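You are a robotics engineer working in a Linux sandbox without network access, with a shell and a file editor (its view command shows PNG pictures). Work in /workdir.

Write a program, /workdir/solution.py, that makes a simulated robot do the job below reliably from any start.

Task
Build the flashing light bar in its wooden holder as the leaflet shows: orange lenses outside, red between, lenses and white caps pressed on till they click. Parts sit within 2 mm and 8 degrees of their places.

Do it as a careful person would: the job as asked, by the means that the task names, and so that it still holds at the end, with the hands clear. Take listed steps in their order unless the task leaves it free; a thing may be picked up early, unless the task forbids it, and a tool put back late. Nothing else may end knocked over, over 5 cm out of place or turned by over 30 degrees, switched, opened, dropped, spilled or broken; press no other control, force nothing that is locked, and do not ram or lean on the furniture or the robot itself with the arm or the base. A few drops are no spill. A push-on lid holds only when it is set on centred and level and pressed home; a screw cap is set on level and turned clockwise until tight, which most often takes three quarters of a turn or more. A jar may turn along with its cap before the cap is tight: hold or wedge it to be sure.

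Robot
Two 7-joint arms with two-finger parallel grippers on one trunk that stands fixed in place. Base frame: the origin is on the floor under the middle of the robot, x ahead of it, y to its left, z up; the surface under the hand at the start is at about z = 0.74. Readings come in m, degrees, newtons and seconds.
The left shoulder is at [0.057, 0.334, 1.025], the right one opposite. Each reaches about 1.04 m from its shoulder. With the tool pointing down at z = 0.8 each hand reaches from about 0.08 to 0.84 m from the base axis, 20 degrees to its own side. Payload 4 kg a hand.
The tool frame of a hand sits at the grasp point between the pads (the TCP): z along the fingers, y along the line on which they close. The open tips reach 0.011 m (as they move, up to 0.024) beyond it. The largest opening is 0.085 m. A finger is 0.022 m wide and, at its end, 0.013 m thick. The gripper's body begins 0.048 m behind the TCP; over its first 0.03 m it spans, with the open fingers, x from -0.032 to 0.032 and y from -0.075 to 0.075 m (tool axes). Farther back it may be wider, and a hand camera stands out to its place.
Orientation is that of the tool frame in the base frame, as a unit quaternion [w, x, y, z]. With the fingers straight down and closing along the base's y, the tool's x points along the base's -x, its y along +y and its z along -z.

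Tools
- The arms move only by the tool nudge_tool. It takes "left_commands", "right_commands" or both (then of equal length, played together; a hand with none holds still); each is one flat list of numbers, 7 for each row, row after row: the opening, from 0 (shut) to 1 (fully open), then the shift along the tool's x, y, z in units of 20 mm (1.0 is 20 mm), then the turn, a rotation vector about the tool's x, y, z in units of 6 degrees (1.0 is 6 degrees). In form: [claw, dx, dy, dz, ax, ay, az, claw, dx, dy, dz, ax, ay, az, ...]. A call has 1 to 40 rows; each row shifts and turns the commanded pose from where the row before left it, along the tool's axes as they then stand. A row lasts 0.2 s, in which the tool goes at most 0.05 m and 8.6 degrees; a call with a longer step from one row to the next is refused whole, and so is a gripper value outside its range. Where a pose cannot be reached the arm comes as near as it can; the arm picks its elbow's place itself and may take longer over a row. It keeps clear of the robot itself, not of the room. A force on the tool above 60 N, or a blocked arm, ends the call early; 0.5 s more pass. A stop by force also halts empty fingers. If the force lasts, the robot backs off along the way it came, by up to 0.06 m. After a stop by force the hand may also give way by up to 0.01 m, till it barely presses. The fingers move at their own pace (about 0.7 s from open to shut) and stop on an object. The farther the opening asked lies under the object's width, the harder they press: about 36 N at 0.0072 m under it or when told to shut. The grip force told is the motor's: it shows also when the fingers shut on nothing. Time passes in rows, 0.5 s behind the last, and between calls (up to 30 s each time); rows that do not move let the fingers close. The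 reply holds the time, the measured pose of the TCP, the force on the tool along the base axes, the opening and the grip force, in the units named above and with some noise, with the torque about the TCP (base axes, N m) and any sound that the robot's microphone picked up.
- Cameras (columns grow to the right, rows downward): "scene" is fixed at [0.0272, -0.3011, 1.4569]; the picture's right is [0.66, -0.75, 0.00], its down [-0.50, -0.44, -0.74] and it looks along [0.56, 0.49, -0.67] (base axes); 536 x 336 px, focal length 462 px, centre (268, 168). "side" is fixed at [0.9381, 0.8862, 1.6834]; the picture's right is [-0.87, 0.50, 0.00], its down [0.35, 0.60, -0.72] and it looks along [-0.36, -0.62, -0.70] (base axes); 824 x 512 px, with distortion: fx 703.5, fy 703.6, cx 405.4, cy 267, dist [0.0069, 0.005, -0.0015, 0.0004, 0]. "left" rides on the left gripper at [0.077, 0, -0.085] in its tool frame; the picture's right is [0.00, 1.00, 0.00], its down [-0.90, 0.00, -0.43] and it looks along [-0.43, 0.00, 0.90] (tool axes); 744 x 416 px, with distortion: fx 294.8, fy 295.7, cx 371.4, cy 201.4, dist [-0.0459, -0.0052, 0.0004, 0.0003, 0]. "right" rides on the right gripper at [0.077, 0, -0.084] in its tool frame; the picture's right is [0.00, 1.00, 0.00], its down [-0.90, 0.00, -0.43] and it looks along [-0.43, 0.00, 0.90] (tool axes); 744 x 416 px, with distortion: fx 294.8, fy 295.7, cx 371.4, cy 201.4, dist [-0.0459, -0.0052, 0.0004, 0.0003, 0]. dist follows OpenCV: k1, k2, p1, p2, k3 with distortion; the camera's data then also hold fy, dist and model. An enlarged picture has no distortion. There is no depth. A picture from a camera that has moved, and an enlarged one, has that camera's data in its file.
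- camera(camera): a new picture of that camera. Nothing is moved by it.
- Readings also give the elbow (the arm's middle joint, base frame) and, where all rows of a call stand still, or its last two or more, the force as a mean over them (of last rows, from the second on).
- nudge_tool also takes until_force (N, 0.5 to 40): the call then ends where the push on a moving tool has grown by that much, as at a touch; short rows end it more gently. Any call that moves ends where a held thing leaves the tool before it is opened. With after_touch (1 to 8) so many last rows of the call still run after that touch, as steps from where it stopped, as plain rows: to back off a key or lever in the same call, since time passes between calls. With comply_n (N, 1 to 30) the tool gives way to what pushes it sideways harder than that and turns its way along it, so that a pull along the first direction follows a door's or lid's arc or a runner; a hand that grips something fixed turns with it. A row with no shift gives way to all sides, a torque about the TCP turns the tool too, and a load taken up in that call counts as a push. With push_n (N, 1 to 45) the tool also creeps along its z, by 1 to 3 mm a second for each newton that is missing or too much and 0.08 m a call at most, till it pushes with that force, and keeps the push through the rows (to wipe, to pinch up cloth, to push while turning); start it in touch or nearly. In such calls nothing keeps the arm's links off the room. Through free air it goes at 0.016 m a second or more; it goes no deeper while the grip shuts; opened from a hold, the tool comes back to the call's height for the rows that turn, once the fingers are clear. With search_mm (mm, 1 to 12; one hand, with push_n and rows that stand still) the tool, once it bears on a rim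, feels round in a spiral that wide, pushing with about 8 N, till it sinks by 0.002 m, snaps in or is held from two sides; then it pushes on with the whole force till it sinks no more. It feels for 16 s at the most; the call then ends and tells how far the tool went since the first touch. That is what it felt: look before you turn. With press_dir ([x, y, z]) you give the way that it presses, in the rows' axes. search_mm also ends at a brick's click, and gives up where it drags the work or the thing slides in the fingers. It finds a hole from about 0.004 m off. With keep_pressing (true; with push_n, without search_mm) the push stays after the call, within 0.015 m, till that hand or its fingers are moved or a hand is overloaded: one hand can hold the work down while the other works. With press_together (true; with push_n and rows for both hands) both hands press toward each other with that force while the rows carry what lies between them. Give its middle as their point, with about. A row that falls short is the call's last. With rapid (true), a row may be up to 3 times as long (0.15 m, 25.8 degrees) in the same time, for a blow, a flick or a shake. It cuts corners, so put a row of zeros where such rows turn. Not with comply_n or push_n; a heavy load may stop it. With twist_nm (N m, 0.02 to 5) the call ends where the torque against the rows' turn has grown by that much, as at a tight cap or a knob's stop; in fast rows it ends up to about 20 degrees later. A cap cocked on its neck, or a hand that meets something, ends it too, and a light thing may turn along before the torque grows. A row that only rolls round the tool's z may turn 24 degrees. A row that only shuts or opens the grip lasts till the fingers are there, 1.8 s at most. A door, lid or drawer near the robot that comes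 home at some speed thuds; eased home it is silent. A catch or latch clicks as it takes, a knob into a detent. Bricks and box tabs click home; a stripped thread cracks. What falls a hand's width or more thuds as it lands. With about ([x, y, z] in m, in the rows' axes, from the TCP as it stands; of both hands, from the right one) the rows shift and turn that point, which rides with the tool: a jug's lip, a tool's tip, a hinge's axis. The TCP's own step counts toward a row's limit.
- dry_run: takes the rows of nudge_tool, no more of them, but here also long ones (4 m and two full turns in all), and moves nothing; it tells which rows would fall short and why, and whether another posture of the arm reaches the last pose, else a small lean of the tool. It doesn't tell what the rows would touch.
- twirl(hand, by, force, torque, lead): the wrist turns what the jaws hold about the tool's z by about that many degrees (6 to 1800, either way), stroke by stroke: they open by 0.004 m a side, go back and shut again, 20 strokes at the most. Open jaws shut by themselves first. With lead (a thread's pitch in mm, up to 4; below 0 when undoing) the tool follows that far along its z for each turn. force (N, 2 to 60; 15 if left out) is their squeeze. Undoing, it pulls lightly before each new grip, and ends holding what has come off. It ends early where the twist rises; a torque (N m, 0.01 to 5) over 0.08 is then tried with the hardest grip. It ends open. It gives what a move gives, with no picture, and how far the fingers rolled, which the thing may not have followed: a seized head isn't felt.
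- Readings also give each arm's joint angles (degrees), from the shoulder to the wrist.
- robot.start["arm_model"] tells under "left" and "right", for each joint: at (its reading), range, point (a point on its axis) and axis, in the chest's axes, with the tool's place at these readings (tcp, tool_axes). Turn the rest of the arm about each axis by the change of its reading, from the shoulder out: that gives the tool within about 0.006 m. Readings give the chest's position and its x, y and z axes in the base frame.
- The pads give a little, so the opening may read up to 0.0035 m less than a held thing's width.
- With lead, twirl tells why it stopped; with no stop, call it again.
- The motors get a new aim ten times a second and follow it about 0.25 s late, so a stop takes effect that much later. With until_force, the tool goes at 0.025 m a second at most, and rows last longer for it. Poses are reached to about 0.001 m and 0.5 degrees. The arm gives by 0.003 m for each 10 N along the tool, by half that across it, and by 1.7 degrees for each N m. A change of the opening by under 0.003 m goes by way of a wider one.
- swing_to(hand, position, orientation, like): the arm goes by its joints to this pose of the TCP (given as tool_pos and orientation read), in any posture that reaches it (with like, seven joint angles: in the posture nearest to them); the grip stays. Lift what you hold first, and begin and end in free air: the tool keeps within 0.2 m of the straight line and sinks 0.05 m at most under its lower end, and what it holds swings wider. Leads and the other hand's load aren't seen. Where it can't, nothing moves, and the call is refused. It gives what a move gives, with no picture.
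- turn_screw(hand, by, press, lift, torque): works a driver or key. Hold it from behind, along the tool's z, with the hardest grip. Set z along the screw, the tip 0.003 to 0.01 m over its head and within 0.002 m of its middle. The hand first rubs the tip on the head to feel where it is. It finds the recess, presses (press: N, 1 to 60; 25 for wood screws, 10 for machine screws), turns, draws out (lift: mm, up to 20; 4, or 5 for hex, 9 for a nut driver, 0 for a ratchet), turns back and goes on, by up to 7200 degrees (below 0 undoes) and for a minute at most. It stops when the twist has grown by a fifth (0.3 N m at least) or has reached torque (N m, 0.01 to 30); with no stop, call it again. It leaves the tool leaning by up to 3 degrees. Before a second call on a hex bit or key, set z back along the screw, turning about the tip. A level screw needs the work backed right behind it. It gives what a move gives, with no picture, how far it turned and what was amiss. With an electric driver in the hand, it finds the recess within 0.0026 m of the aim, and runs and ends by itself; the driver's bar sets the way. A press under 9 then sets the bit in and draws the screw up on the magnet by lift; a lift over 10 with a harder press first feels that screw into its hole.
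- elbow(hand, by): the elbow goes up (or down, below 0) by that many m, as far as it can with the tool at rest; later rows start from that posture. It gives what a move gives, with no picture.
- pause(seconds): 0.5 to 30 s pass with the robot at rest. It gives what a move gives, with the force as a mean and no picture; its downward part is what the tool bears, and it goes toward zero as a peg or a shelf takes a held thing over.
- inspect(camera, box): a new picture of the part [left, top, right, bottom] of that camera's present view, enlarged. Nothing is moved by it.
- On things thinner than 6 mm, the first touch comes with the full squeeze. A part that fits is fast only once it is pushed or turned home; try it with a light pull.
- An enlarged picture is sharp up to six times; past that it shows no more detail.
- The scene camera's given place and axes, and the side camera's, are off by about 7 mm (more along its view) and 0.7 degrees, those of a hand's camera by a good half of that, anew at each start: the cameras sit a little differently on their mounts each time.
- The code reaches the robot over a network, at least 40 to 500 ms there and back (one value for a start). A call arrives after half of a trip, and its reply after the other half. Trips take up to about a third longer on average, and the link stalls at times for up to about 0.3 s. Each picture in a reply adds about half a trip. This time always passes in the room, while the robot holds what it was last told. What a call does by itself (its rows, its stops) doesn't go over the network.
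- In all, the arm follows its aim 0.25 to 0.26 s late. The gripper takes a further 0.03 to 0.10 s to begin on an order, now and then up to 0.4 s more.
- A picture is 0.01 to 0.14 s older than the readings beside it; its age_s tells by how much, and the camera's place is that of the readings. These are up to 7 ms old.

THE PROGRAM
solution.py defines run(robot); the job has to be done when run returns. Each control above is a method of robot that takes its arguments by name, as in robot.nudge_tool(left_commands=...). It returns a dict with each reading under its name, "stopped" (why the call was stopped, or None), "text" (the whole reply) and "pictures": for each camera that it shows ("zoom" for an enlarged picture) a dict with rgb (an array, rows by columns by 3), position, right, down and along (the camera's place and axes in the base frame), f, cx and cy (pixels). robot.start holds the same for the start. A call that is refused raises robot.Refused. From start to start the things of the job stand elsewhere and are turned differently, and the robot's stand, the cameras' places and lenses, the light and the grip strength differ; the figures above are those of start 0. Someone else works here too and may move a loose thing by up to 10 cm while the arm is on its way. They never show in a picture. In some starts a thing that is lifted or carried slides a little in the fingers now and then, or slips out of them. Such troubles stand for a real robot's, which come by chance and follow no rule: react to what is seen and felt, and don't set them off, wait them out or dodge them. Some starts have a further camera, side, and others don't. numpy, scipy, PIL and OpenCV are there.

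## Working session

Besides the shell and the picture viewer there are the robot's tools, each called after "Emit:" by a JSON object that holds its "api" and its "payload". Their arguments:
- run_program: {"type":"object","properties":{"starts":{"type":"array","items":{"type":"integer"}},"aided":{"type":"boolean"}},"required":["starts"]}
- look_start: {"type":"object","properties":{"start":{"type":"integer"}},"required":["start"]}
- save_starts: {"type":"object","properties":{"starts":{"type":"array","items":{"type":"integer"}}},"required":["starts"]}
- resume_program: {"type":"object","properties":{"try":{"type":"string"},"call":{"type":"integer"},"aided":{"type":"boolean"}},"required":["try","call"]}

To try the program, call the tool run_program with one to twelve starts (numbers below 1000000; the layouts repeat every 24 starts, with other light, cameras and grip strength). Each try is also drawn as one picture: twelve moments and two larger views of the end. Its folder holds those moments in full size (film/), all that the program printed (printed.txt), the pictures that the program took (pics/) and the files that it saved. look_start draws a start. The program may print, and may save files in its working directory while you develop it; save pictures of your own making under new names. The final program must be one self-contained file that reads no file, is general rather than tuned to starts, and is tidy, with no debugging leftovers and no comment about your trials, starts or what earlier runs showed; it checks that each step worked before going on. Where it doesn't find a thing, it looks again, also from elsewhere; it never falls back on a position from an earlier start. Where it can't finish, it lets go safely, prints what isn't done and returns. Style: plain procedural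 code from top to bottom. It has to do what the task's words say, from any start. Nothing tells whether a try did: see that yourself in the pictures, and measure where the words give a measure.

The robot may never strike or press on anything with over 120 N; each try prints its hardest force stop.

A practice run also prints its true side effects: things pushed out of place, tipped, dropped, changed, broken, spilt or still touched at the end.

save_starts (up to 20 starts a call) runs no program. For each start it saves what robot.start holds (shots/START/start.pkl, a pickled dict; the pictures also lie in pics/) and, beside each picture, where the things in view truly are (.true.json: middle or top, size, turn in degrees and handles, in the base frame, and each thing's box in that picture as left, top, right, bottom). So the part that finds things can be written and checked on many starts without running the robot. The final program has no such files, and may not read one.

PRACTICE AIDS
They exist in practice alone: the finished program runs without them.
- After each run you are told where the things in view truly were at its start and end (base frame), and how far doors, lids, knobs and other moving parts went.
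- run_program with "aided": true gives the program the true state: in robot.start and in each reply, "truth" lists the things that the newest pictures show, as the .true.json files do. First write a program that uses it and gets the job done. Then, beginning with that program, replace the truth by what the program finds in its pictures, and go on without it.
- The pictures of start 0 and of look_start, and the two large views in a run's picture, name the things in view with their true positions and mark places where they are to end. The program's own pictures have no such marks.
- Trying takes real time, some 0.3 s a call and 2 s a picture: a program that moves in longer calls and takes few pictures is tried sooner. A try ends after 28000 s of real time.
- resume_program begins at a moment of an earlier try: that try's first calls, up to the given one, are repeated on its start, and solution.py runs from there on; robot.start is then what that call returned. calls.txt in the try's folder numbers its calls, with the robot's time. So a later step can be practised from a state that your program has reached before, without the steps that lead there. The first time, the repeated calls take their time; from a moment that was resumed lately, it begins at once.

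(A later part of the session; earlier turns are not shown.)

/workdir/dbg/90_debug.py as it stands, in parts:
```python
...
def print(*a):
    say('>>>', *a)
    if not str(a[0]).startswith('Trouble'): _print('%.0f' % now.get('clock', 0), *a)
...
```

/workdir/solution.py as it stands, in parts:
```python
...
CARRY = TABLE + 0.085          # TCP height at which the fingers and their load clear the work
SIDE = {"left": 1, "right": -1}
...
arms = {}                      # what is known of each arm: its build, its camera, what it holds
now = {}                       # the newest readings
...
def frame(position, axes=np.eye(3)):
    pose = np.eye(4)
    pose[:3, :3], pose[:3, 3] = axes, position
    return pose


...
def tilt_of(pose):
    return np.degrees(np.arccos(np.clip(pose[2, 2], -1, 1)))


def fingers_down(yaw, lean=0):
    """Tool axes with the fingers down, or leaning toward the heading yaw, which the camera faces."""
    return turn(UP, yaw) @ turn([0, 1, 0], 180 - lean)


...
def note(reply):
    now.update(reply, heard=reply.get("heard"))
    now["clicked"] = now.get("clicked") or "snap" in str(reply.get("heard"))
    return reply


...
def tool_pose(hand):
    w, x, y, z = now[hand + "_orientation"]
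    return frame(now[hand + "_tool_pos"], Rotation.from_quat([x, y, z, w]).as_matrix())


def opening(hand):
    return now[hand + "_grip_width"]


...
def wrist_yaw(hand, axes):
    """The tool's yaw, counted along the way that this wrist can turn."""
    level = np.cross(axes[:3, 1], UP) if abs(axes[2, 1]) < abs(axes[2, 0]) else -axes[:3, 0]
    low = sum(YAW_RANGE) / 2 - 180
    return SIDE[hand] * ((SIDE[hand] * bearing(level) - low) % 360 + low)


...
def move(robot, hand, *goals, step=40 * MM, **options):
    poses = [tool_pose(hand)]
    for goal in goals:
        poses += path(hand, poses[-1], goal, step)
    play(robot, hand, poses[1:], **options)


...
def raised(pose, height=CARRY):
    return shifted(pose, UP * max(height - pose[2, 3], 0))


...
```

Emit:
{"api": "run_program", "payload": {"starts": [240,241,242,243,244,245,246,247,248,249,250,251]}}

```text
start 240: the program ran to its end; ended at 726 s after 314 calls; force stops 0; side effects: none; picture: runs/041_start240/film.png
truly, at the start (base frame, m): flasher unit middle [0.513, -0.011, 0.743], turned 75.0 degrees; flasher unit middle [0.511, 0.308, 0.743], turned 83.0 degrees; flasher unit middle [0.579, 0.31, 0.743], turned -54.0 degrees; flasher unit middle [0.689, 0.218, 0.743], turned -155.0 degrees; black front cover middle [0.674, 0.064, 0.748], turned 83.0 degrees; white post cap middle [0.519, 0.255, 0.747], turned -63.0 degrees; white post cap middle [0.552, 0.267, 0.747], turned -91.0 degrees; orange lens middle [0.461, -0.085, 0.75], turned -69.0 degrees; red lens middle [0.436, 0.006, 0.75], turned -78.0 degrees; red lens middle [0.638, -0.157, 0.75], turned -104.0 degrees; orange lens middle [0.541, -0.137, 0.75], turned -85.0 degrees; red signal lamp middle [0.44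, 0.41, 0.752], turned -89.0 degrees; teal round cell middle [0.5, 0.395, 0.751], turned -90.0 degrees; teal round cell middle [0.55, 0.395, 0.751], turned -90.0 degrees; green signal lamp middle [0.44, 0.46, 0.752], turned -85.0 degrees; yellow t-shirt middle [0.529, -0.375, 0.778]
truly, at the end (base frame, m): flasher unit middle [0.575, -0.017, 0.757], turned -90.0 degrees; flasher unit middle [0.575, 0.079, 0.757], turned -90.0 degrees; flasher unit middle [0.575, 0.127, 0.757], turned -90.0 degrees; flasher unit middle [0.575, 0.031, 0.757], turned -90.0 degrees; black front cover middle [0.575, 0.055, 0.762], turned 90.0 degrees; white post cap middle [0.575, 0.158, 0.777], turned -74.0 degrees; white post cap middle [0.575, -0.048, 0.777], turned -92.0 degrees; orange lens middle [0.575, 0.127, 0.774], turned -67.0 degrees; red lens middle [0.575, 0.079, 0.774], turned -140.0 degrees; red lens middle [0.575, 0.031, 0.774], turned -103.0 degrees; orange lens middle [0.575, -0.017, 0.774], turned -88.0 degrees; red signal lamp middle [0.44, 0.41, 0.752], turned -89.0 degrees; yellow t-shirt middle [0.529, -0.375, 0.778]; green signal lamp middle [0.44, 0.46, 0.752], turned -85.0 degrees; blue relay middle [0.447, 0.512, 0.758], turned -95.0 degrees; teal round cell middle [0.5, 0.395, 0.751], turned -90.0 degrees
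Trouble: the flasher sits askew in the fingers
Trouble: the left arm fell short of a pose
Trouble: the left arm fell short of a pose
Trouble: the left arm fell short of a pose
Trouble: the left arm fell short of a pose
Trouble: the left arm fell short of a pose
Trouble: the left arm fell short of a pose
Trouble: the left arm fell short of a pose
Trouble: the left arm fell short of a pose
Trouble: the left arm fell short of a pose
The light bar is built.

start 241: the program ran to its end; ended at 664 s after 317 calls; force stops 0; side effects: none; picture: runs/041_start241/film.png
truly, at the start (base frame, m): flasher unit middle [0.539, 0.255, 0.743], turned 26.0 degrees; flasher unit middle [0.851, 0.136, 0.743], turned -32.0 degrees; flasher unit middle [0.523, 0.209, 0.743], turned 5.0 degrees; flasher unit middle [0.52, -0.007, 0.743], turned 136.0 degrees; black front cover middle [0.826, -0.095, 0.748], turned -82.0 degrees; white post cap middle [0.738, 0.08, 0.747], turned -61.0 degrees; white post cap middle [0.757, 0.12, 0.747], turned -129.0 degrees; orange lens middle [0.558, -0.186, 0.75], turned -96.0 degrees; red lens middle [0.573, -0.122, 0.75], turned 62.0 degrees; red lens middle [0.705, -0.209, 0.75], turned -86.0 degrees; orange lens middle [0.551, -0.266, 0.75], turned -79.0 degrees; red signal lamp middle [0.54, 0.31, 0.752], turned -89.0 degrees; teal round cell middle [0.6, 0.295, 0.751], turned -90.0 degrees; teal round cell middle [0.65, 0.295, 0.751], turned -90.0 degrees; green signal lamp middle [0.54, 0.36, 0.752], turned -85.0 degrees; yellow t-shirt middle [0.629, -0.475, 0.778]
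truly, at the end (base frame, m): flasher unit middle [0.675, 0.027, 0.757], turned -90.0 degrees; flasher unit middle [0.676, -0.021, 0.757], turned -90.0 degrees; flasher unit middle [0.675, -0.117, 0.757], turned -90.0 degrees; flasher unit middle [0.676, -0.069, 0.757], turned -90.0 degrees; black front cover middle [0.676, -0.045, 0.762], turned -90.0 degrees; white post cap middle [0.675, 0.058, 0.777], turned -77.0 degrees; white post cap middle [0.676, -0.148, 0.777], turned -84.0 degrees; orange lens middle [0.676, 0.027, 0.774], turned -91.0 degrees; red lens middle [0.676, -0.069, 0.774], turned 57.0 degrees; red lens middle [0.676, -0.021, 0.774], turned -85.0 degrees; orange lens middle [0.676, -0.117, 0.774], turned -82.0 degrees; blue relay middle [0.547, 0.412, 0.758], turned -95.0 degrees; green signal lamp middle [0.54, 0.36, 0.752], turned -85.0 degrees; yellow fuse carrier middle [0.547, 0.46, 0.752], turned -86.0 degrees; brown probe block middle [0.547, 0.505, 0.752], turned -92.0 degrees; red signal lamp middle [0.54, 0.31, 0.752], turned -89.0 degrees
Trouble: the red lens is not where it was seen
The light bar is built.

start 242: the program ran to its end; ended at 606 s after 259 calls; force stops 0; side effects: none; picture: runs/041_start242/film.png
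truly, at the start (base frame, m): flasher unit middle [0.518, 0.27, 0.755], turned 34.0 degrees; flasher unit middle [0.681, 0.263, 0.743], turned -14.0 degrees; flasher unit middle [0.765, 0.257, 0.743], turned 37.0 degrees; flasher unit middle [0.589, 0.365, 0.743], turned -176.0 degrees; black front cover middle [0.749, 0.082, 0.748], turned 82.0 degrees; white post cap middle [0.588, 0.325, 0.747], turned -56.0 degrees; white post cap middle [0.63, 0.268, 0.747], turned -79.0 degrees; orange lens middle [0.515, -0.041, 0.75], turned -75.0 degrees; red lens middle [0.505, 0.038, 0.75], turned 67.0 degrees; red lens middle [0.696, -0.079, 0.75], turned 133.0 degrees; orange lens middle [0.484, -0.111, 0.75], turned -64.0 degrees; red signal lamp middle [0.49, 0.46, 0.752], turned -89.0 degrees; teal round cell middle [0.551, 0.445, 0.751], turned -90.0 degrees; teal round cell middle [0.6, 0.445, 0.751], turned -90.0 degrees; grey back plate middle [0.625, 0.105, 0.763], turned -90.0 degrees; green signal lamp middle [0.49, 0.51, 0.752], turned -85.0 degrees
truly, at the end (base frame, m): flasher unit middle [0.626, 0.178, 0.757], turned -90.0 degrees; flasher unit middle [0.625, 0.13, 0.757], turned -90.0 degrees; flasher unit middle [0.626, 0.033, 0.757], turned -90.0 degrees; flasher unit middle [0.626, 0.082, 0.757], turned -90.0 degrees; black front cover middle [0.626, 0.106, 0.762], turned 90.0 degrees; white post cap middle [0.626, 0.208, 0.777], turned -55.0 degrees; white post cap middle [0.626, 0.002, 0.777], turned -80.0 degrees; orange lens middle [0.626, 0.178, 0.774], turned -71.0 degrees; red lens middle [0.626, 0.13, 0.774], turned 65.0 degrees; red lens middle [0.626, 0.082, 0.774], turned 131.0 degrees; orange lens middle [0.626, 0.034, 0.774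], turned -79.0 degrees; red signal lamp middle [0.49, 0.46, 0.752], turned -89.0 degrees; green signal lamp middle [0.49, 0.51, 0.752], turned -85.0 degrees; teal round cell middle [0.551, 0.445, 0.751], turned -90.0 degrees; yellow t-shirt middle [0.579, -0.325, 0.778]; blue relay middle [0.497, 0.562, 0.758], turned -95.0 degrees
Trouble: the flasher sits askew in the fingers
The light bar is built.

start 243: the program ran to its end; ended at 524 s after 246 calls; force stops 0; side effects: none; picture: runs/041_start243/film.png
truly, at the start (base frame, m): flasher unit middle [0.66, 0.309, 0.743], turned 148.0 degrees; flasher unit middle [0.548, 0.121, 0.743], turned -180.0 degrees; flasher unit middle [0.487, 0.352, 0.743], turned -161.0 degrees; flasher unit middle [0.739, 0.169, 0.743], turned 11.0 degrees; black front cover middle [0.712, 0.013, 0.748], turned -93.0 degrees; white post cap middle [0.596, 0.277, 0.747], turned -102.0 degrees; white post cap middle [0.687, 0.182, 0.747], turned -79.0 degrees; orange lens middle [0.519, -0.065, 0.75], turned -106.0 degrees; red lens middle [0.512, 0.005, 0.75], turned -78.0 degrees; red lens middle [0.696, -0.162, 0.75], turned -66.0 degrees; orange lens middle [0.596, -0.149, 0.75], turned -89.0 degrees; yellow t-shirt middle [0.579, -0.375, 0.778]; grey back plate middle [0.625, 0.055, 0.763], turned -90.0 degrees; red signal lamp middle [0.49, 0.41, 0.752], turned -89.0 degrees; teal round cell middle [0.55, 0.395, 0.751], turned -90.0 degrees; green signal lamp middle [0.49, 0.46, 0.752], turned -85.0 degrees
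truly, at the end (base frame, m): flasher unit middle [0.626, -0.017, 0.757], turned -90.0 degrees; flasher unit middle [0.626, 0.079, 0.757], turned -90.0 degrees; flasher unit middle [0.626, 0.127, 0.757], turned -90.0 degrees; flasher unit middle [0.626, 0.031, 0.757], turned -90.0 degrees; black front cover middle [0.626, 0.055, 0.762], turned -90.0 degrees; white post cap middle [0.626, 0.158, 0.777], turned -103.0 degrees; white post cap middle [0.626, -0.048, 0.777], turned -154.0 degrees; orange lens middle [0.626, 0.127, 0.774], turned -104.0 degrees; red lens middle [0.626, 0.079, 0.774], turned -77.0 degrees; red lens middle [0.626, 0.031, 0.774], turned -64.0 degrees; orange lens middle [0.626, -0.017, 0.774], turned -91.0 degrees; red signal lamp middle [0.49, 0.41, 0.752], turned -89.0 degrees; green signal lamp middle [0.49, 0.46, 0.752], turned -85.0 degrees; blue relay middle [0.497, 0.512, 0.758], turned -95.0 degrees; yellow t-shirt middle [0.579, -0.375, 0.778]; teal round cell middle [0.55, 0.395, 0.751], turned -90.0 degrees
The light bar is built.

start 244: the program ran to its end; ended at 574 s after 246 calls; force stops 0; side effects: none; picture: runs/041_start244/film.png
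truly, at the start (base frame, m): flasher unit middle [0.74, 0.177, 0.743], turned 24.0 degrees; flasher unit middle [0.586, 0.251, 0.743], turned 156.0 degrees; flasher unit middle [0.539, 0.142, 0.746], turned 64.0 degrees; flasher unit middle [0.661, 0.269, 0.743], turned -129.0 degrees; black front cover middle [0.74, 0.023, 0.748], turned -85.0 degrees; white post cap middle [0.581, 0.301, 0.747], turned -81.0 degrees; white post cap middle [0.759, 0.315, 0.747], turned 55.0 degrees; orange lens middle [0.528, -0.032, 0.75], turned -114.0 degrees; red lens middle [0.529, 0.057, 0.75], turned -78.0 degrees; red lens middle [0.61, -0.097, 0.75], turned -91.0 degrees; orange lens middle [0.49, -0.11, 0.75], turned -95.0 degrees; red signal lamp middle [0.49, 0.46, 0.752], turned -89.0 degrees; teal round cell middle [0.551, 0.445, 0.751], turned -90.0 degrees; teal round cell middle [0.6, 0.445, 0.751], turned -90.0 degrees; green signal lamp middle [0.49, 0.51, 0.752], turned -85.0 degrees; spacer sleeve middle [0.68, 0.408, 0.756], turned -90.0 degrees
truly, at the end (base frame, m): flasher unit middle [0.625, 0.177, 0.757], turned -90.0 degrees; flasher unit middle [0.625, 0.13, 0.757], turned -90.0 degrees; flasher unit middle [0.625, 0.033, 0.757], turned -90.0 degrees; flasher unit middle [0.625, 0.081, 0.757], turned -90.0 degrees; black front cover middle [0.626, 0.106, 0.762], turned -90.0 degrees; white post cap middle [0.625, 0.208, 0.777], turned -80.0 degrees; white post cap middle [0.626, 0.002, 0.777], turned 56.0 degrees; orange lens middle [0.626, 0.178, 0.774], turned -117.0 degrees; red lens middle [0.626, 0.13, 0.774], turned -79.0 degrees; red lens middle [0.626, 0.082, 0.774], turned -87.0 degrees; orange lens middle [0.626, 0.034, 0.774],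 turned -69.0 degrees; red signal lamp middle [0.49, 0.46, 0.752], turned -89.0 degrees; green signal lamp middle [0.49, 0.51, 0.752], turned -85.0 degrees; teal round cell middle [0.551, 0.445, 0.751], turned -90.0 degrees; yellow t-shirt middle [0.579, -0.325, 0.778]; blue relay middle [0.497, 0.562, 0.758], turned -95.0 degrees
The light bar is built.

start 245: the program ran to its end; ended at 809 s after 358 calls; force stops 0; side effects: none; picture: runs/041_start245/film.png
truly, at the start (base frame, m): flasher unit middle [0.422, 0.167, 0.743], turned 149.0 degrees; flasher unit middle [0.476, 0.281, 0.752], turned 136.0 degrees; flasher unit middle [0.47, 0.097, 0.745], turned -167.0 degrees; flasher unit middle [0.689, 0.197, 0.743], turned 119.0 degrees; black front cover middle [0.669, 0.039, 0.748], turned -94.0 degrees; white post cap middle [0.562, 0.299, 0.747], turned 172.0 degrees; white post cap middle [0.707, 0.269, 0.747], turned -107.0 degrees; orange lens middle [0.484, -0.046, 0.75], turned -85.0 degrees; red lens middle [0.436, 0.046, 0.75], turned -91.0 degrees; red lens middle [0.589, -0.101, 0.75], turned 146.0 degrees; orange lens middle [0.427, -0.064, 0.75], turned -87.0 degrees; teal round cell middle [0.55, 0.445, 0.751], turned -90.0 degrees; teal round cell middle [0.5, 0.445, 0.751], turned -90.0 degrees; spacer sleeve middle [0.63, 0.408, 0.756], turned -90.0 degrees; spacer sleeve middle [0.63, 0.455, 0.756], turned -90.0 degrees; red signal lamp middle [0.44, 0.46, 0.752], turned -89.0 degrees
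truly, at the end (base frame, m): flasher unit middle [0.575, 0.081, 0.757], turned -90.0 degrees; flasher unit middle [0.574, 0.129, 0.757], turned -90.0 degrees; flasher unit middle [0.575, 0.033, 0.757], turned -90.0 degrees; flasher unit middle [0.575, 0.177, 0.757], turned -90.0 degrees; black front cover middle [0.574, 0.105, 0.762], turned -90.0 degrees; white post cap middle [0.575, 0.002, 0.777], turned -158.0 degrees; white post cap middle [0.575, 0.208, 0.777], turned -107.0 degrees; orange lens middle [0.574, 0.177, 0.774], turned -85.0 degrees; red lens middle [0.574, 0.129, 0.774], turned -150.0 degrees; red lens middle [0.575, 0.081, 0.774], turned 145.0 degrees; orange lens middle [0.575, 0.033, 0.774], turned -10.0 degrees; red signal lamp middle [0.44, 0.46, 0.752], turned -89.0 degrees; yellow t-shirt middle [0.529, -0.325, 0.778]; teal round cell middle [0.5, 0.445, 0.751], turned -90.0 degrees; green signal lamp middle [0.44, 0.51, 0.752], turned -85.0 degrees; teal round cell middle [0.55, 0.445, 0.751], turned -90.0 degrees
Trouble: the fingers did not close on the flasher as they should
Trouble: the cover is not where it was seen
Trouble: the cap slipped out of the fingers
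Trouble: the orange lens did not go into its place
The light bar is built.

start 246: the program ran to its end; ended at 619 s after 296 calls; force stops 0; side effects: none; picture: runs/041_start246/film.png
truly, at the start (base frame, m): flasher unit middle [0.563, -0.017, 0.743], turned -24.0 degrees; flasher unit middle [0.59, 0.137, 0.743], turned -42.0 degrees; flasher unit middle [0.757, 0.117, 0.743], turned 54.0 degrees; flasher unit middle [0.489, 0.174, 0.743], turned -145.0 degrees; black front cover middle [0.743, -0.105, 0.748], turned -88.0 degrees; white post cap middle [0.711, 0.119, 0.747], turned -55.0 degrees; white post cap middle [0.59, 0.073, 0.747], turned -89.0 degrees; orange lens middle [0.504, -0.195, 0.75], turned -104.0 degrees; red lens middle [0.519, -0.112, 0.75], turned -119.0 degrees; red lens middle [0.671, -0.298, 0.75], turned 155.0 degrees; orange lens middle [0.556, -0.304, 0.75], turned -119.0 degrees; red signal lamp middle [0.49, 0.26, 0.752], turned -89.0 degrees; teal round cell middle [0.55, 0.245, 0.751], turned -90.0 degrees; green signal lamp middle [0.49, 0.31, 0.752], turned -85.0 degrees; teal round cell middle [0.6, 0.245, 0.751], turned -90.0 degrees; grey back plate middle [0.625, -0.095, 0.763], turned -90.0 degrees
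truly, at the end (base frame, m): flasher unit middle [0.625, -0.168, 0.757], turned -90.0 degrees; flasher unit middle [0.625, -0.071, 0.757], turned -90.0 degrees; flasher unit middle [0.625, -0.12, 0.757], turned -90.0 degrees; flasher unit middle [0.625, -0.023, 0.757], turned -90.0 degrees; black front cover middle [0.625, -0.095, 0.762], turned -90.0 degrees; white post cap middle [0.625, 0.008, 0.777], turned -55.0 degrees; white post cap middle [0.625, -0.198, 0.777], turned -79.0 degrees; orange lens middle [0.625, -0.167, 0.774], turned -100.0 degrees; red lens middle [0.625, -0.119, 0.774], turned -116.0 degrees; red lens middle [0.625, -0.071, 0.774], turned 151.0 degrees; orange lens middle [0.625, -0.023, 0.774], turned -119.0 degrees; blue relay middle [0.497, 0.362, 0.758], turned -95.0 degrees; yellow fuse carrier middle [0.497, 0.41, 0.752], turned -86.0 degrees; brown probe block middle [0.497, 0.455, 0.752], turned -92.0 degrees; green signal lamp middle [0.49, 0.31, 0.752], turned -85.0 degrees; yellow t-shirt middle [0.579, -0.525, 0.778]
Trouble: the flasher slipped out of the fingers
Trouble: the flasher sits askew in the fingers
The light bar is built.

start 247: the program ran to its end; ended at 551 s after 278 calls; force stops 0; side effects: none; picture: runs/041_start247/film.png
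truly, at the start (base frame, m): flasher unit middle [0.606, 0.36, 0.743], turned -37.0 degrees; flasher unit middle [0.602, 0.013, 0.743], turned -69.0 degrees; flasher unit middle [0.506, 0.269, 0.743], turned 158.0 degrees; flasher unit middle [0.631, 0.311, 0.743], turned 14.0 degrees; black front cover middle [0.772, 0.075, 0.748], turned 81.0 degrees; white post cap middle [0.774, 0.292, 0.747], turned -67.0 degrees; white post cap middle [0.774, 0.223, 0.747], turned -105.0 degrees; orange lens middle [0.535, -0.024, 0.75], turned -89.0 degrees; red lens middle [0.553, 0.072, 0.75], turned -101.0 degrees; red lens middle [0.659, -0.111, 0.75], turned -115.0 degrees; orange lens middle [0.582, -0.088, 0.75], turned -114.0 degrees; red signal lamp middle [0.54, 0.46, 0.752], turned -89.0 degrees; teal round cell middle [0.601, 0.445, 0.751], turned -90.0 degrees; green signal lamp middle [0.54, 0.51, 0.752], turned -85.0 degrees; teal round cell middle [0.65, 0.445, 0.751], turned -90.0 degrees; yellow t-shirt middle [0.629, -0.325, 0.778]
truly, at the end (base frame, m): flasher unit middle [0.675, 0.176, 0.757], turned -90.0 degrees; flasher unit middle [0.674, 0.128, 0.757], turned -90.0 degrees; flasher unit middle [0.675, 0.032, 0.757], turned -90.0 degrees; flasher unit middle [0.675, 0.08, 0.757], turned -90.0 degrees; black front cover middle [0.674, 0.104, 0.762], turned 90.0 degrees; white post cap middle [0.675, 0.207, 0.777], turned -68.0 degrees; white post cap middle [0.675, 0.001, 0.777], turned -105.0 degrees; orange lens middle [0.674, 0.176, 0.774], turned -152.0 degrees; red lens middle [0.674, 0.128, 0.774], turned -99.0 degrees; red lens middle [0.674, 0.08, 0.774], turned -116.0 degrees; orange lens middle [0.674, 0.032, 0.774], turned -111.0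 degrees; red signal lamp middle [0.54, 0.46, 0.752], turned -89.0 degrees; green signal lamp middle [0.54, 0.51, 0.752], turned -85.0 degrees; blue relay middle [0.547, 0.562, 0.758], turned -95.0 degrees; teal round cell middle [0.601, 0.445, 0.751], turned -90.0 degrees; yellow t-shirt middle [0.629, -0.325, 0.778]
The light bar is built.

start 248: the program ran to its end; ended at 578 s after 273 calls; force stops 0; side effects: none; picture: runs/041_start248/film.png
truly, at the start (base frame, m): flasher unit middle [0.505, 0.128, 0.753], turned -8.0 degrees; flasher unit middle [0.651, 0.166, 0.743], turned 95.0 degrees; flasher unit middle [0.455, 0.025, 0.743], turned -19.0 degrees; flasher unit middle [0.73, 0.127, 0.743], turned -178.0 degrees; black front cover middle [0.75, -0.091, 0.748], turned -110.0 degrees; white post cap middle [0.75, 0.083, 0.747], turned -122.0 degrees; white post cap middle [0.587, 0.141, 0.747], turned -60.0 degrees; orange lens middle [0.483, -0.181, 0.75], turned -94.0 degrees; red lens middle [0.541, -0.097, 0.75], turned -30.0 degrees; red lens middle [0.628, -0.252, 0.75], turned 121.0 degrees; orange lens middle [0.512, -0.26, 0.75], turned -102.0 degrees; grey back plate middle [0.625, -0.045, 0.763], turned -90.0 degrees; yellow t-shirt middle [0.579, -0.475, 0.778]; red signal lamp middle [0.49, 0.31, 0.752], turned -89.0 degrees; teal round cell middle [0.55, 0.295, 0.751], turned -90.0 degrees; green signal lamp middle [0.49, 0.36, 0.752], turned -85.0 degrees
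truly, at the end (base frame, m): flasher unit middle [0.626, -0.069, 0.757], turned -90.0 degrees; flasher unit middle [0.626, 0.027, 0.757], turned -91.0 degrees; flasher unit middle [0.625, -0.02, 0.757], turned -90.0 degrees; flasher unit middle [0.625, -0.117, 0.757], turned -90.0 degrees; black front cover middle [0.626, -0.044, 0.762], turned -90.0 degrees; white post cap middle [0.625, -0.148, 0.777], turned -118.0 degrees; white post cap middle [0.626, 0.058, 0.777], turned -60.0 degrees; orange lens middle [0.626, 0.028, 0.774], turned -18.0 degrees; red lens middle [0.626, -0.068, 0.774], turned -31.0 degrees; red lens middle [0.626, -0.02, 0.774], turned 124.0 degrees; orange lens middle [0.626, -0.116, 0.774], turned -104.0 degrees; blue relay middle [0.497, 0.412, 0.758], turned -95.0 degrees; yellow fuse carrier middle [0.497, 0.46, 0.752], turned -86.0 degrees; green signal lamp middle [0.49, 0.36, 0.752], turned -85.0 degrees; brown probe block middle [0.497, 0.505, 0.752], turned -92.0 degrees; red signal lamp middle [0.49, 0.31, 0.752], turned -89.0 degrees
Trouble: the flasher is not where it was seen
The light bar is built.

start 249: the program ran to its end; ended at 598 s after 287 calls; force stops 0; side effects: none; picture: runs/041_start249/film.png
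truly, at the start (base frame, m): flasher unit middle [0.726, 0.15, 0.743], turned -4.0 degrees; flasher unit middle [0.592, 0.04, 0.745], turned -36.0 degrees; flasher unit middle [0.644, 0.24, 0.743], turned 33.0 degrees; flasher unit middle [0.692, 0.219, 0.743], turned -92.0 degrees; black front cover middle [0.821, 0.054, 0.748], turned -105.0 degrees; white post cap middle [0.616, 0.147, 0.747], turned -114.0 degrees; white post cap middle [0.656, 0.175, 0.747], turned -61.0 degrees; orange lens middle [0.561, -0.139, 0.75], turned -88.0 degrees; red lens middle [0.584, -0.039, 0.75], turned -97.0 degrees; red lens middle [0.717, -0.16, 0.75], turned -78.0 degrees; orange lens middle [0.55, -0.221, 0.75], turned -95.0 degrees; red signal lamp middle [0.54, 0.36, 0.752], turned -89.0 degrees; green signal lamp middle [0.54, 0.41, 0.752], turned -85.0 degrees; teal round cell middle [0.6, 0.345, 0.751], turned -90.0 degrees; blue relay middle [0.547, 0.462, 0.758], turned -95.0 degrees; teal round cell middle [0.65, 0.345, 0.751], turned -90.0 degrees
truly, at the end (base frame, m): flasher unit middle [0.676, -0.068, 0.757], turned -90.0 degrees; flasher unit middle [0.676, -0.02, 0.757], turned -90.0 degrees; flasher unit middle [0.676, 0.077, 0.757], turned -90.0 degrees; flasher unit middle [0.676, 0.029, 0.757], turned -90.0 degrees; black front cover middle [0.675, 0.004, 0.762], turned -90.0 degrees; white post cap middle [0.675, 0.107, 0.777], turned -114.0 degrees; white post cap middle [0.676, -0.099, 0.777], turned -61.0 degrees; orange lens middle [0.675, 0.076, 0.774], turned -82.0 degrees; red lens middle [0.675, -0.02, 0.774], turned -100.0 degrees; red lens middle [0.675, 0.028, 0.774], turned -73.0 degrees; orange lens middle [0.676, -0.068, 0.774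], turned -98.0 degrees; green signal lamp middle [0.54, 0.41, 0.752], turned -85.0 degrees; blue relay middle [0.547, 0.462, 0.758], turned -95.0 degrees; red signal lamp middle [0.54, 0.36, 0.752], turned -89.0 degrees; yellow fuse carrier middle [0.547, 0.51, 0.752], turned -86.0 degrees; yellow t-shirt middle [0.629, -0.425, 0.778]
The light bar is built.

start 250: the program ran to its end; ended at 646 s after 263 calls; force stops 0; side effects: none; picture: runs/041_start250/film.png
truly, at the start (base frame, m): flasher unit middle [0.406, 0.093, 0.743], turned 118.0 degrees; flasher unit middle [0.514, 0.301, 0.743], turned 26.0 degrees; flasher unit middle [0.443, 0.349, 0.743], turned -14.0 degrees; flasher unit middle [0.645, 0.219, 0.743], turned -117.0 degrees; black front cover middle [0.649, -0.074, 0.748], turned 93.0 degrees; white post cap middle [0.597, 0.234, 0.747], turned 133.0 degrees; white post cap middle [0.525, 0.285, 0.747], turned -59.0 degrees; orange lens middle [0.489, -0.088, 0.75], turned -89.0 degrees; red lens middle [0.47, -0.029, 0.75], turned -94.0 degrees; red lens middle [0.568, -0.15, 0.75], turned -135.0 degrees; orange lens middle [0.453, -0.162, 0.75], turned -74.0 degrees; spacer sleeve middle [0.63, 0.405, 0.756], turned -90.0 degrees; teal round cell middle [0.55, 0.395, 0.751], turned -90.0 degrees; spacer sleeve middle [0.63, 0.358, 0.756], turned -90.0 degrees; teal round cell middle [0.5, 0.395, 0.751], turned -90.0 degrees; sample strip middle [0.535, 0.535, 0.755], turned -90.0 degrees
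truly, at the end (base frame, m): flasher unit middle [0.575, 0.03, 0.757], turned -90.0 degrees; flasher unit middle [0.575, -0.017, 0.757], turned -90.0 degrees; flasher unit middle [0.575, 0.127, 0.757], turned -90.0 degrees; flasher unit middle [0.575, 0.079, 0.757], turned -90.0 degrees; black front cover middle [0.575, 0.054, 0.762], turned 90.0 degrees; white post cap middle [0.575, -0.049, 0.777], turned 133.0 degrees; white post cap middle [0.575, 0.157, 0.777], turned -64.0 degrees; orange lens middle [0.575, 0.126, 0.774], turned -89.0 degrees; red lens middle [0.575, 0.03, 0.774], turned -90.0 degrees; red lens middle [0.575, 0.078, 0.774], turned -135.0 degrees; orange lens middle [0.575, -0.018, 0.774], turned -80.0 degrees; red signal lamp middle [0.44, 0.41, 0.752], turned -89.0 degrees; yellow t-shirt middle [0.529, -0.375, 0.778]; green signal lamp middle [0.44, 0.46, 0.752], turned -85.0 degrees; blue relay middle [0.447, 0.512, 0.758], turned -95.0 degrees; teal round cell middle [0.5, 0.395, 0.751], turned -90.0 degrees
Trouble: the flasher sits askew in the fingers
Trouble: the cap is not where it was seen
The light bar is built.

start 251: the program ran to its end; ended at 602 s after 266 calls; force stops 0; side effects: none; picture: runs/041_start251/film.png
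truly, at the start (base frame, m): flasher unit middle [0.586, 0.259, 0.743], turned 163.0 degrees; flasher unit middle [0.505, 0.27, 0.743], turned 140.0 degrees; flasher unit middle [0.741, 0.072, 0.743], turned -167.0 degrees; flasher unit middle [0.581, 0.34, 0.743], turned 55.0 degrees; black front cover middle [0.669, 0.12, 0.748], turned -93.0 degrees; white post cap middle [0.565, 0.295, 0.747], turned -90.0 degrees; white post cap middle [0.727, 0.194, 0.747], turned -102.0 degrees; orange lens middle [0.446, -0.027, 0.75], turned -105.0 degrees; red lens middle [0.477, 0.057, 0.75], turned -70.0 degrees; red lens middle [0.619, -0.101, 0.75], turned -95.0 degrees; orange lens middle [0.549, -0.096, 0.75], turned -126.0 degrees; teal round cell middle [0.55, 0.445, 0.751], turned -90.0 degrees; teal round cell middle [0.501, 0.445, 0.751], turned -90.0 degrees; spacer sleeve middle [0.63, 0.408, 0.756], turned -90.0 degrees; red signal lamp middle [0.44, 0.46, 0.752], turned -89.0 degrees; yellow t-shirt middle [0.529, -0.325, 0.778]
truly, at the end (base frame, m): flasher unit middle [0.575, 0.177, 0.757], turned -90.0 degrees; flasher unit middle [0.575, 0.08, 0.757], turned -90.0 degrees; flasher unit middle [0.576, 0.033, 0.757], turned -89.0 degrees; flasher unit middle [0.575, 0.129, 0.757], turned -90.0 degrees; black front cover middle [0.575, 0.105, 0.762], turned -90.0 degrees; white post cap middle [0.575, 0.208, 0.777], turned -91.0 degrees; white post cap middle [0.575, 0.002, 0.777], turned -42.0 degrees; orange lens middle [0.575, 0.177, 0.774], turned -101.0 degrees; red lens middle [0.575, 0.129, 0.774], turned -73.0 degrees; red lens middle [0.575, 0.081, 0.774], turned -93.0 degrees; orange lens middle [0.576, 0.033, 0.774], turned -126.0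 degrees; red signal lamp middle [0.44, 0.46, 0.752], turned -89.0 degrees; yellow t-shirt middle [0.529, -0.325, 0.778]; teal round cell middle [0.501, 0.445, 0.751], turned -90.0 degrees; green signal lamp middle [0.44, 0.51, 0.752], turned -85.0 degrees; teal round cell middle [0.55, 0.445, 0.751], turned -90.0 degrees
The light bar is built.
```

```bash
cd /workdir; ls runs/041_start240 runs/041_start240/film; head -5 runs/041_start240/calls.txt | cut -c1-300; grep -n "swing_to" runs/041_start240/calls.txt | cut -c1-200 | head -50
```

```text
runs/041_start240:
calls.txt
film
film.png
pics
printed.txt
solution.py

runs/041_start240/film:
00_0s.png
01_29s.png
02_65s.png
03_129s.png
04_164s.png
05_209s.png
06_250s.png
07_316s.png
08_392s.png
09_486s.png
10_606s.png
11_726s.png
1 3.4 s swing_to
2 5.9 s swing_to
3 13.6 s nudge_tool
4 13.9 s inspect
5 18.1 s nudge_tool
1:1 3.4 s swing_to
2:2 5.9 s swing_to
18:18 48.5 s swing_to
166:166 431.9 s swing_to
269:269 658.2 s swing_to
302:302 715.6 s swing_to
306:306 725.6 s swing_to
```

View /workdir/runs/041_start240/film.png

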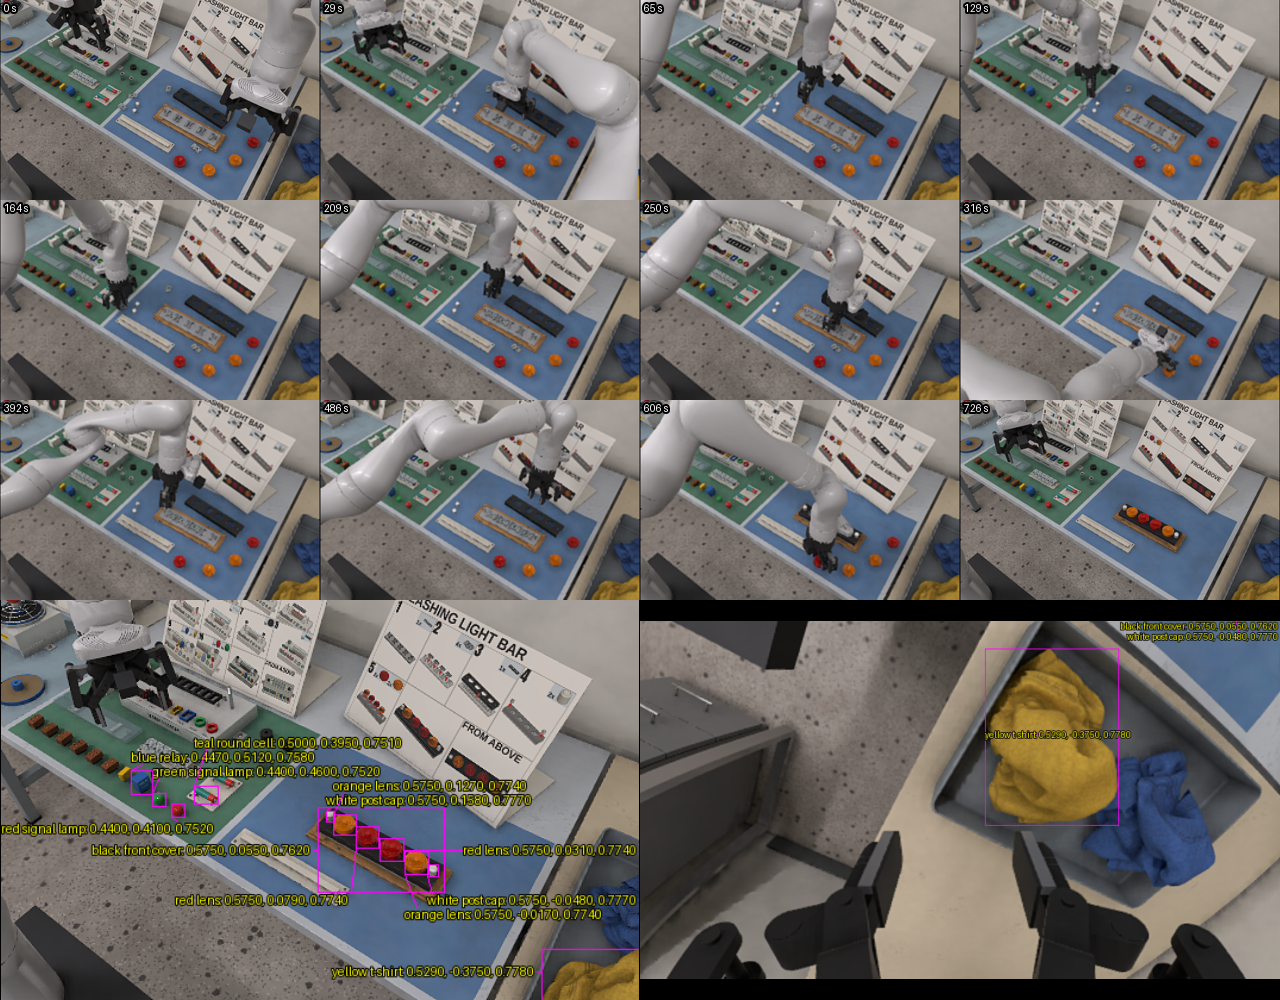

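```bash
cd /workdir && awk '$2>255 && $2<520 {printf "%s:%s:%s ", $1,$2,substr($4,1,5)}' runs/041_start240/calls.txt; echo; cat runs/041_start240/printed.txt; ls runs/041_start240/pics | tr '\n' ' ' | cut -c1-1500; grep -c "fell short" runs/*/log.txt runs/*/printed.txt | grep -v ":0"
```

```text
92:256.1:nudge 93:257.2:nudge 94:259.2:nudge 95:264.9:nudge 96:265.3:inspe 97:269.2:nudge 98:272.3:nudge 99:274.2:nudge 100:275.5:nudge 101:277.0:nudge 102:283.1:nudge 103:285.3:nudge 104:286.6:nudge 105:287.8:nudge 106:289.1:nudge 107:294.5:nudge 108:294.9:inspe 109:299.0:nudge 110:301.3:nudge 111:303.4:nudge 112:304.7:nudge 113:306.2:nudge 114:312.3:nudge 115:314.3:nudge 116:315.7:nudge 117:316.8:nudge 118:322.6:nudge 119:327.0:nudge 120:327.4:inspe 121:330.3:nudge 122:332.6:nudge 123:334.3:nudge 124:335.4:nudge 125:337.3:nudge 126:338.8:nudge 127:342.8:nudge 128:343.9:nudge 129:345.5:nudge 130:346.9:pause 131:350.5:nudge 132:351.6:nudge 133:353.2:nudge 134:354.5:pause 135:358.1:nudge 136:359.4:nudge 137:361.0:nudge 138:362.4:pause 139:366.2:nudge 140:367.5:nudge 141:369.2:nudge 142:370.6:pause 143:374.4:nudge 144:375.8:nudge 145:377.3:nudge 146:378.7:pause 147:382.6:nudge 148:383.9:nudge 149:385.4:nudge 150:386.8:pause 151:391.3:nudge 152:392.6:nudge 153:394.1:nudge 154:395.6:pause 155:399.6:nudge 156:400.9:nudge 157:402.4:nudge 158:403.9:pause 159:410.6:nudge 160:412.8:nudge 161:414.3:nudge 162:415.4:nudge 163:416.8:nudge 164:420.7:nudge 165:421.8:nudge 166:431.9:swing 167:436.0:nudge 168:436.4:inspe 169:445.2:nudge 170:445.6:inspe 171:448.6:nudge 172:451.2:nudge 173:452.9:nudge 174:454.2:nudge 175:455.7:nudge 176:460.0:nudge 177:460.4:inspe 178:462.5:nudge 179:466.0:nudge 180:467.3:nudge 181:468.4:nudge 182:469.7:nudge 183:475.0:nudge 184:475.4:inspe 185:485.8:nudge 186:486.2:inspe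 187:488.7:nudge 188:491.2:nudge 189:492.7:nudge 190:494.0:nudge 191:495.5:nudge 192:498.1:nudge 193:499.4:nudge 194:502.2:nudge 195:505.7:nudge 196:507.0:nudge 197:508.1:nudge 198:509.6:nudge 199:517.1:nudge 200:517.5:inspe 
Trouble: the flasher sits askew in the fingers
Trouble: the left arm fell short of a pose
Trouble: the left arm fell short of a pose
Trouble: the left arm fell short of a pose
Trouble: the left arm fell short of a pose
Trouble: the left arm fell short of a pose
Trouble: the left arm fell short of a pose
Trouble: the left arm fell short of a pose
Trouble: the left arm fell short of a pose
Trouble: the left arm fell short of a pose
The light bar is built.
000_left.json 000_left.png 000_right.json 000_right.png 000_scene.json 000_scene.png 000_side.json 000_side.png 006_zoom.json 006_zoom.png 008_zoom.json 008_zoom.png 011_zoom.json 011_zoom.png 013_zoom.json 013_zoom.png 016_zoom.json 016_zoom.png 019_zoom.json 019_zoom.png 021_zoom.json 021_zoom.png 027_zoom.json 027_zoom.png 029_zoom.json 029_zoom.png 032_zoom.json 032_zoom.png 034_zoom.json 034_zoom.png 037_zoom.json 037_zoom.png 040_zoom.json 040_zoom.png 042_zoom.json 042_zoom.png 045_zoom.json 045_zoom.png 054_zoom.json 054_zoom.png 063_zoom.json 063_zoom.png 071_zoom.json 071_zoom.png 080_zoom.json 080_zoom.png 088_zoom.json 088_zoom.png 098_zoom.json 098_zoom.png 100_zoom.json 100_zoom.png 108_zoom.json 108_zoom.png 120_zoom.json 120_zoom.png 133_zoom.json 133_zoom.png 147_zoom.json 147_zoom.png 209_zoom.json 209_zoom.png 211_zoom.json 211_zoom.png 219_zoom.json 219_zoom.png 226_zoom.json 226_zoom.png 229_zoom.json 229_zoom.png 244_zoom.json 244_zoom.png 246_zoom.json 246_zoom.png 248_zoom.json 248_zoom.png 264_zoom.json 264_zoom.png 282_zoom.json 282_zoom.png 284_zoom.json 284_zoom.png 300_zoom.json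 300_zoom.png 319_zoom.json 319_zoom.png 336_zoom.json 336_zoom.png 354_zoom.json 354_zoom.png 
runs/019_start3/log.txt:2
runs/023_start48/log.txt:13
runs/023_start54/log.txt:3
runs/027_start77/log.txt:1
runs/028_start74/log.txt:1
runs/029_start97/log.txt:1
runs/019_start3/printed.txt:2
runs/023_start48/printed.txt:2
runs/023_start54/printed.txt:1
runs/041_start240/printed.txt:9
```

```bash
cd /workdir && for r in 027_start77 028_start74 029_start97; do echo == $r; grep -B6 -A3 "fell short" runs/$r/log.txt | cut -c1-260; done; python - <<'EOF'
import cv2,numpy as np
ims=[cv2.imread('runs/041_start240/film/'+n) for n in ('07_316s.png','08_392s.png','09_486s.png','06_250s.png')]
print(ims[0].shape)
cv2.imwrite('tmp/a.png',np.vstack([np.hstack(ims[:2]),np.hstack(ims[2:])]))
EOF
```

```text
== 027_start77
 673.4   TRUE tilted white post cap [0.64, 0.269, 0.769] -31.0 91
 673.4   took w 14.8 grip [-6.6 -0.0 27.6]
 673.4   carry 85 to [62.2 173.8 26.2] yaw 135 lean 45
 679.2   TRUE tilted white post cap [0.551, 0.346, 0.747] 23.0 90
 679.2 >>> Trouble: the cap slipped out of the fingers
 679.9   play left {} miss [1.2 -0.8 -160.0] F [-0.6, 0.5, 1.4] w 0.4/30N heard None stopped in row 1 (left hand): the held thing left the tool; the commanded pose is now the measured one []
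 687.8 >>> Trouble: the left arm fell short of a pose
 691.9 look #47 survey
 691.9   find cap [] t 4.9
 699.7 look #48 survey
== 028_start74
 250.9   play left {} miss [-1.2 0.4 0.6] F [-0.5, -1.1, 2.9] w 20.9/10N heard None  []
 252.1   took w 20.9 grip [0.6 0.0 23.6]
 252.1 FIT flasher 0.024
 252.1   carry 56 to [-0.0 -23.4 55.6] yaw 90 lean 0
 257.1 >>> Trouble: the flasher slipped out of the fingers
 257.9   play left {} miss [3.4 -0.8 -146.3] F [0.4, 0.0, 2.0] w 17.0/0N heard None stopped in row 1 (left hand): the held thing left the tool; the commanded pose is now the measured one []
 262.2 >>> Trouble: the left arm fell short of a pose
 266.4 look #22 survey
 266.4   find flasher ['[-0.1 23.2 13.0] y-90 t1 q0.82', '[-8.4 -20.8 13.4] y-46 t20 q0.80'] t 10.4
 266.4   SEEN flasher [-3.2 -8.4 -0.6](10.1 18.2 41.7) False
== 029_start97
2854.6   play left {'until_force': 4} miss [0.0 0.4 1.5] F [0.8, -0.4, 0.0] w 29.9/0N heard None stopped in row 4 ( []
2855.8   play left {} miss [0.1 0.2 0.5] F [-0.1, -0.1, 0.5] w 20.8/10N heard None  []
2857.4   took w 20.8 grip [-1.7 0.0 27.6]
2857.4   plan flasher [-30.0 -182.0 0.0] t 0.7 right cost 5.8 yaw -32 lean 0 w 21.0/30.0 z 24.4 seat -0.024
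2857.4   carry 85 to [-37.5 -177.4 26.6] yaw 148 lean 22
2864.1   play left {} miss [0.6 -3.6 48.7] F [0.5, -0.5, 0.4] w 17.9/0N heard None stopped in row 16 (left hand): the held thing left the tool; the commanded pose is now the measured one []
2870.6 >>> Trouble: the left arm fell short of a pose
2872.0   plan flasher [-134.0 -38.0 0.0] t 0.7 right cost 5.4 yaw -75 lean 0 w 21.0/30.0 z 24.4 seat -0.024
2872.0   carry 85 to [-136.3 -29.5 26.6] yaw 105 lean 22
2881.9   play left {'until_force': 4} miss [0.7 -0.2 2.9] F [0.4, 0.2, 1.0] w 17.3/0N heard None stopped in row 5 ( []
(400, 640, 3)
```

View /workdir/tmp/a.png

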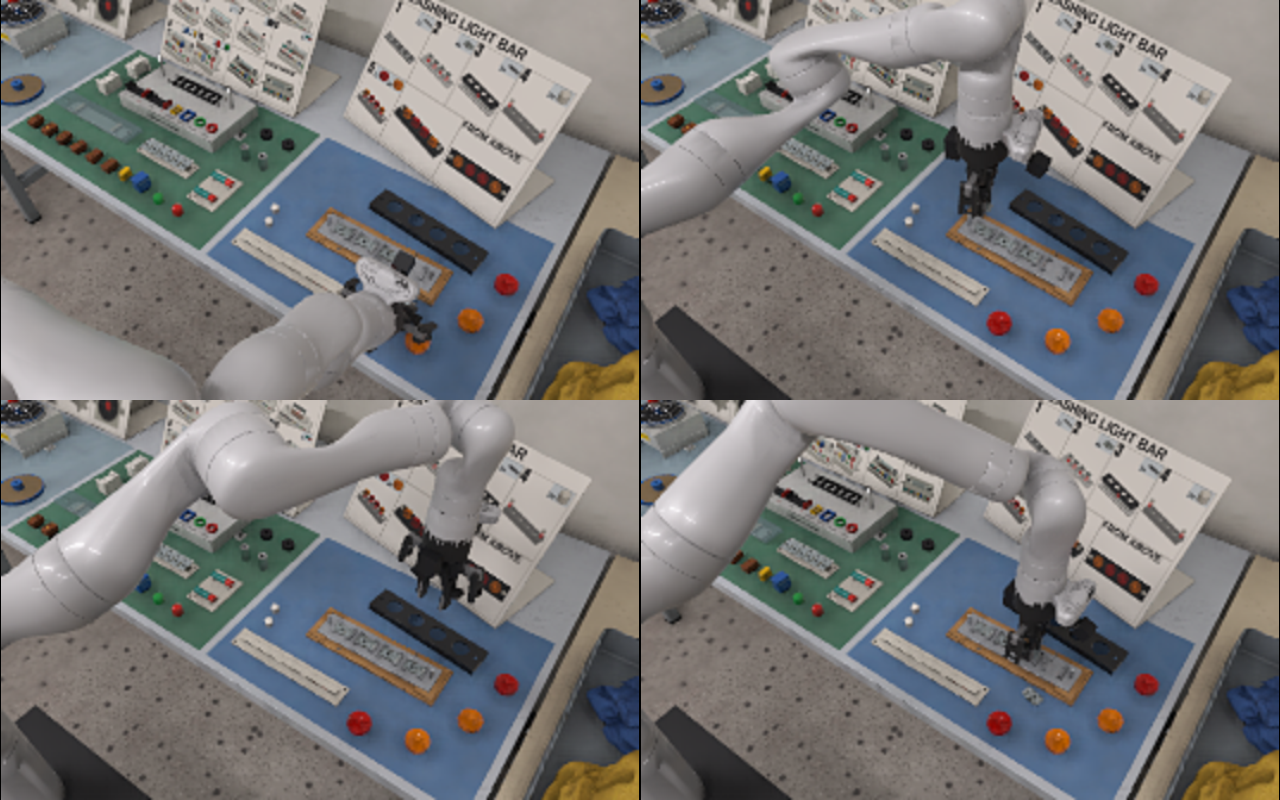

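```bash
cd /workdir && cat > dbg/probe1.py <<'EOF'

def run(robot):
    print(robot.start["text"][:1500])
    note(robot.start)
    for hand in SIDE:
        arms[hand] = {"shoulder": np.array([0.057, SIDE[hand] * .334, 1.025]), "length": .27, "width": opening(hand) - .004 * (hand == 'left'), "load": None, "parked": False}
    hand = 'left'
    print('yaw', wrist_yaw(hand, tool_pose(hand)), 'lean', 180 - tilt_of(tool_pose(hand)))
    goal = frame(arms[hand]["shoulder"] + [0.36, SIDE[hand] * 0.08, -0.02], fingers_down(SIDE[hand] * 60))
    x, y, z, w = Rotation.from_matrix(goal[:3, :3]).as_quat()
    move(robot, hand, raised(tool_pose(hand), CARRY + 0.06), goal)
    print(now['text'][:900])
    try:
        print(robot.swing_to(hand=hand, position=goal[:3, 3].tolist(), orientation=[w, x, y, z], like=[-25, 15, -20, 105, 5, 60, 100])['text'][:900])
    except robot.Refused as e:
        print('REFUSED', e)
EOF
cat src/*.py dbg/probe1.py > solution.py
```

```text
(no output)
```

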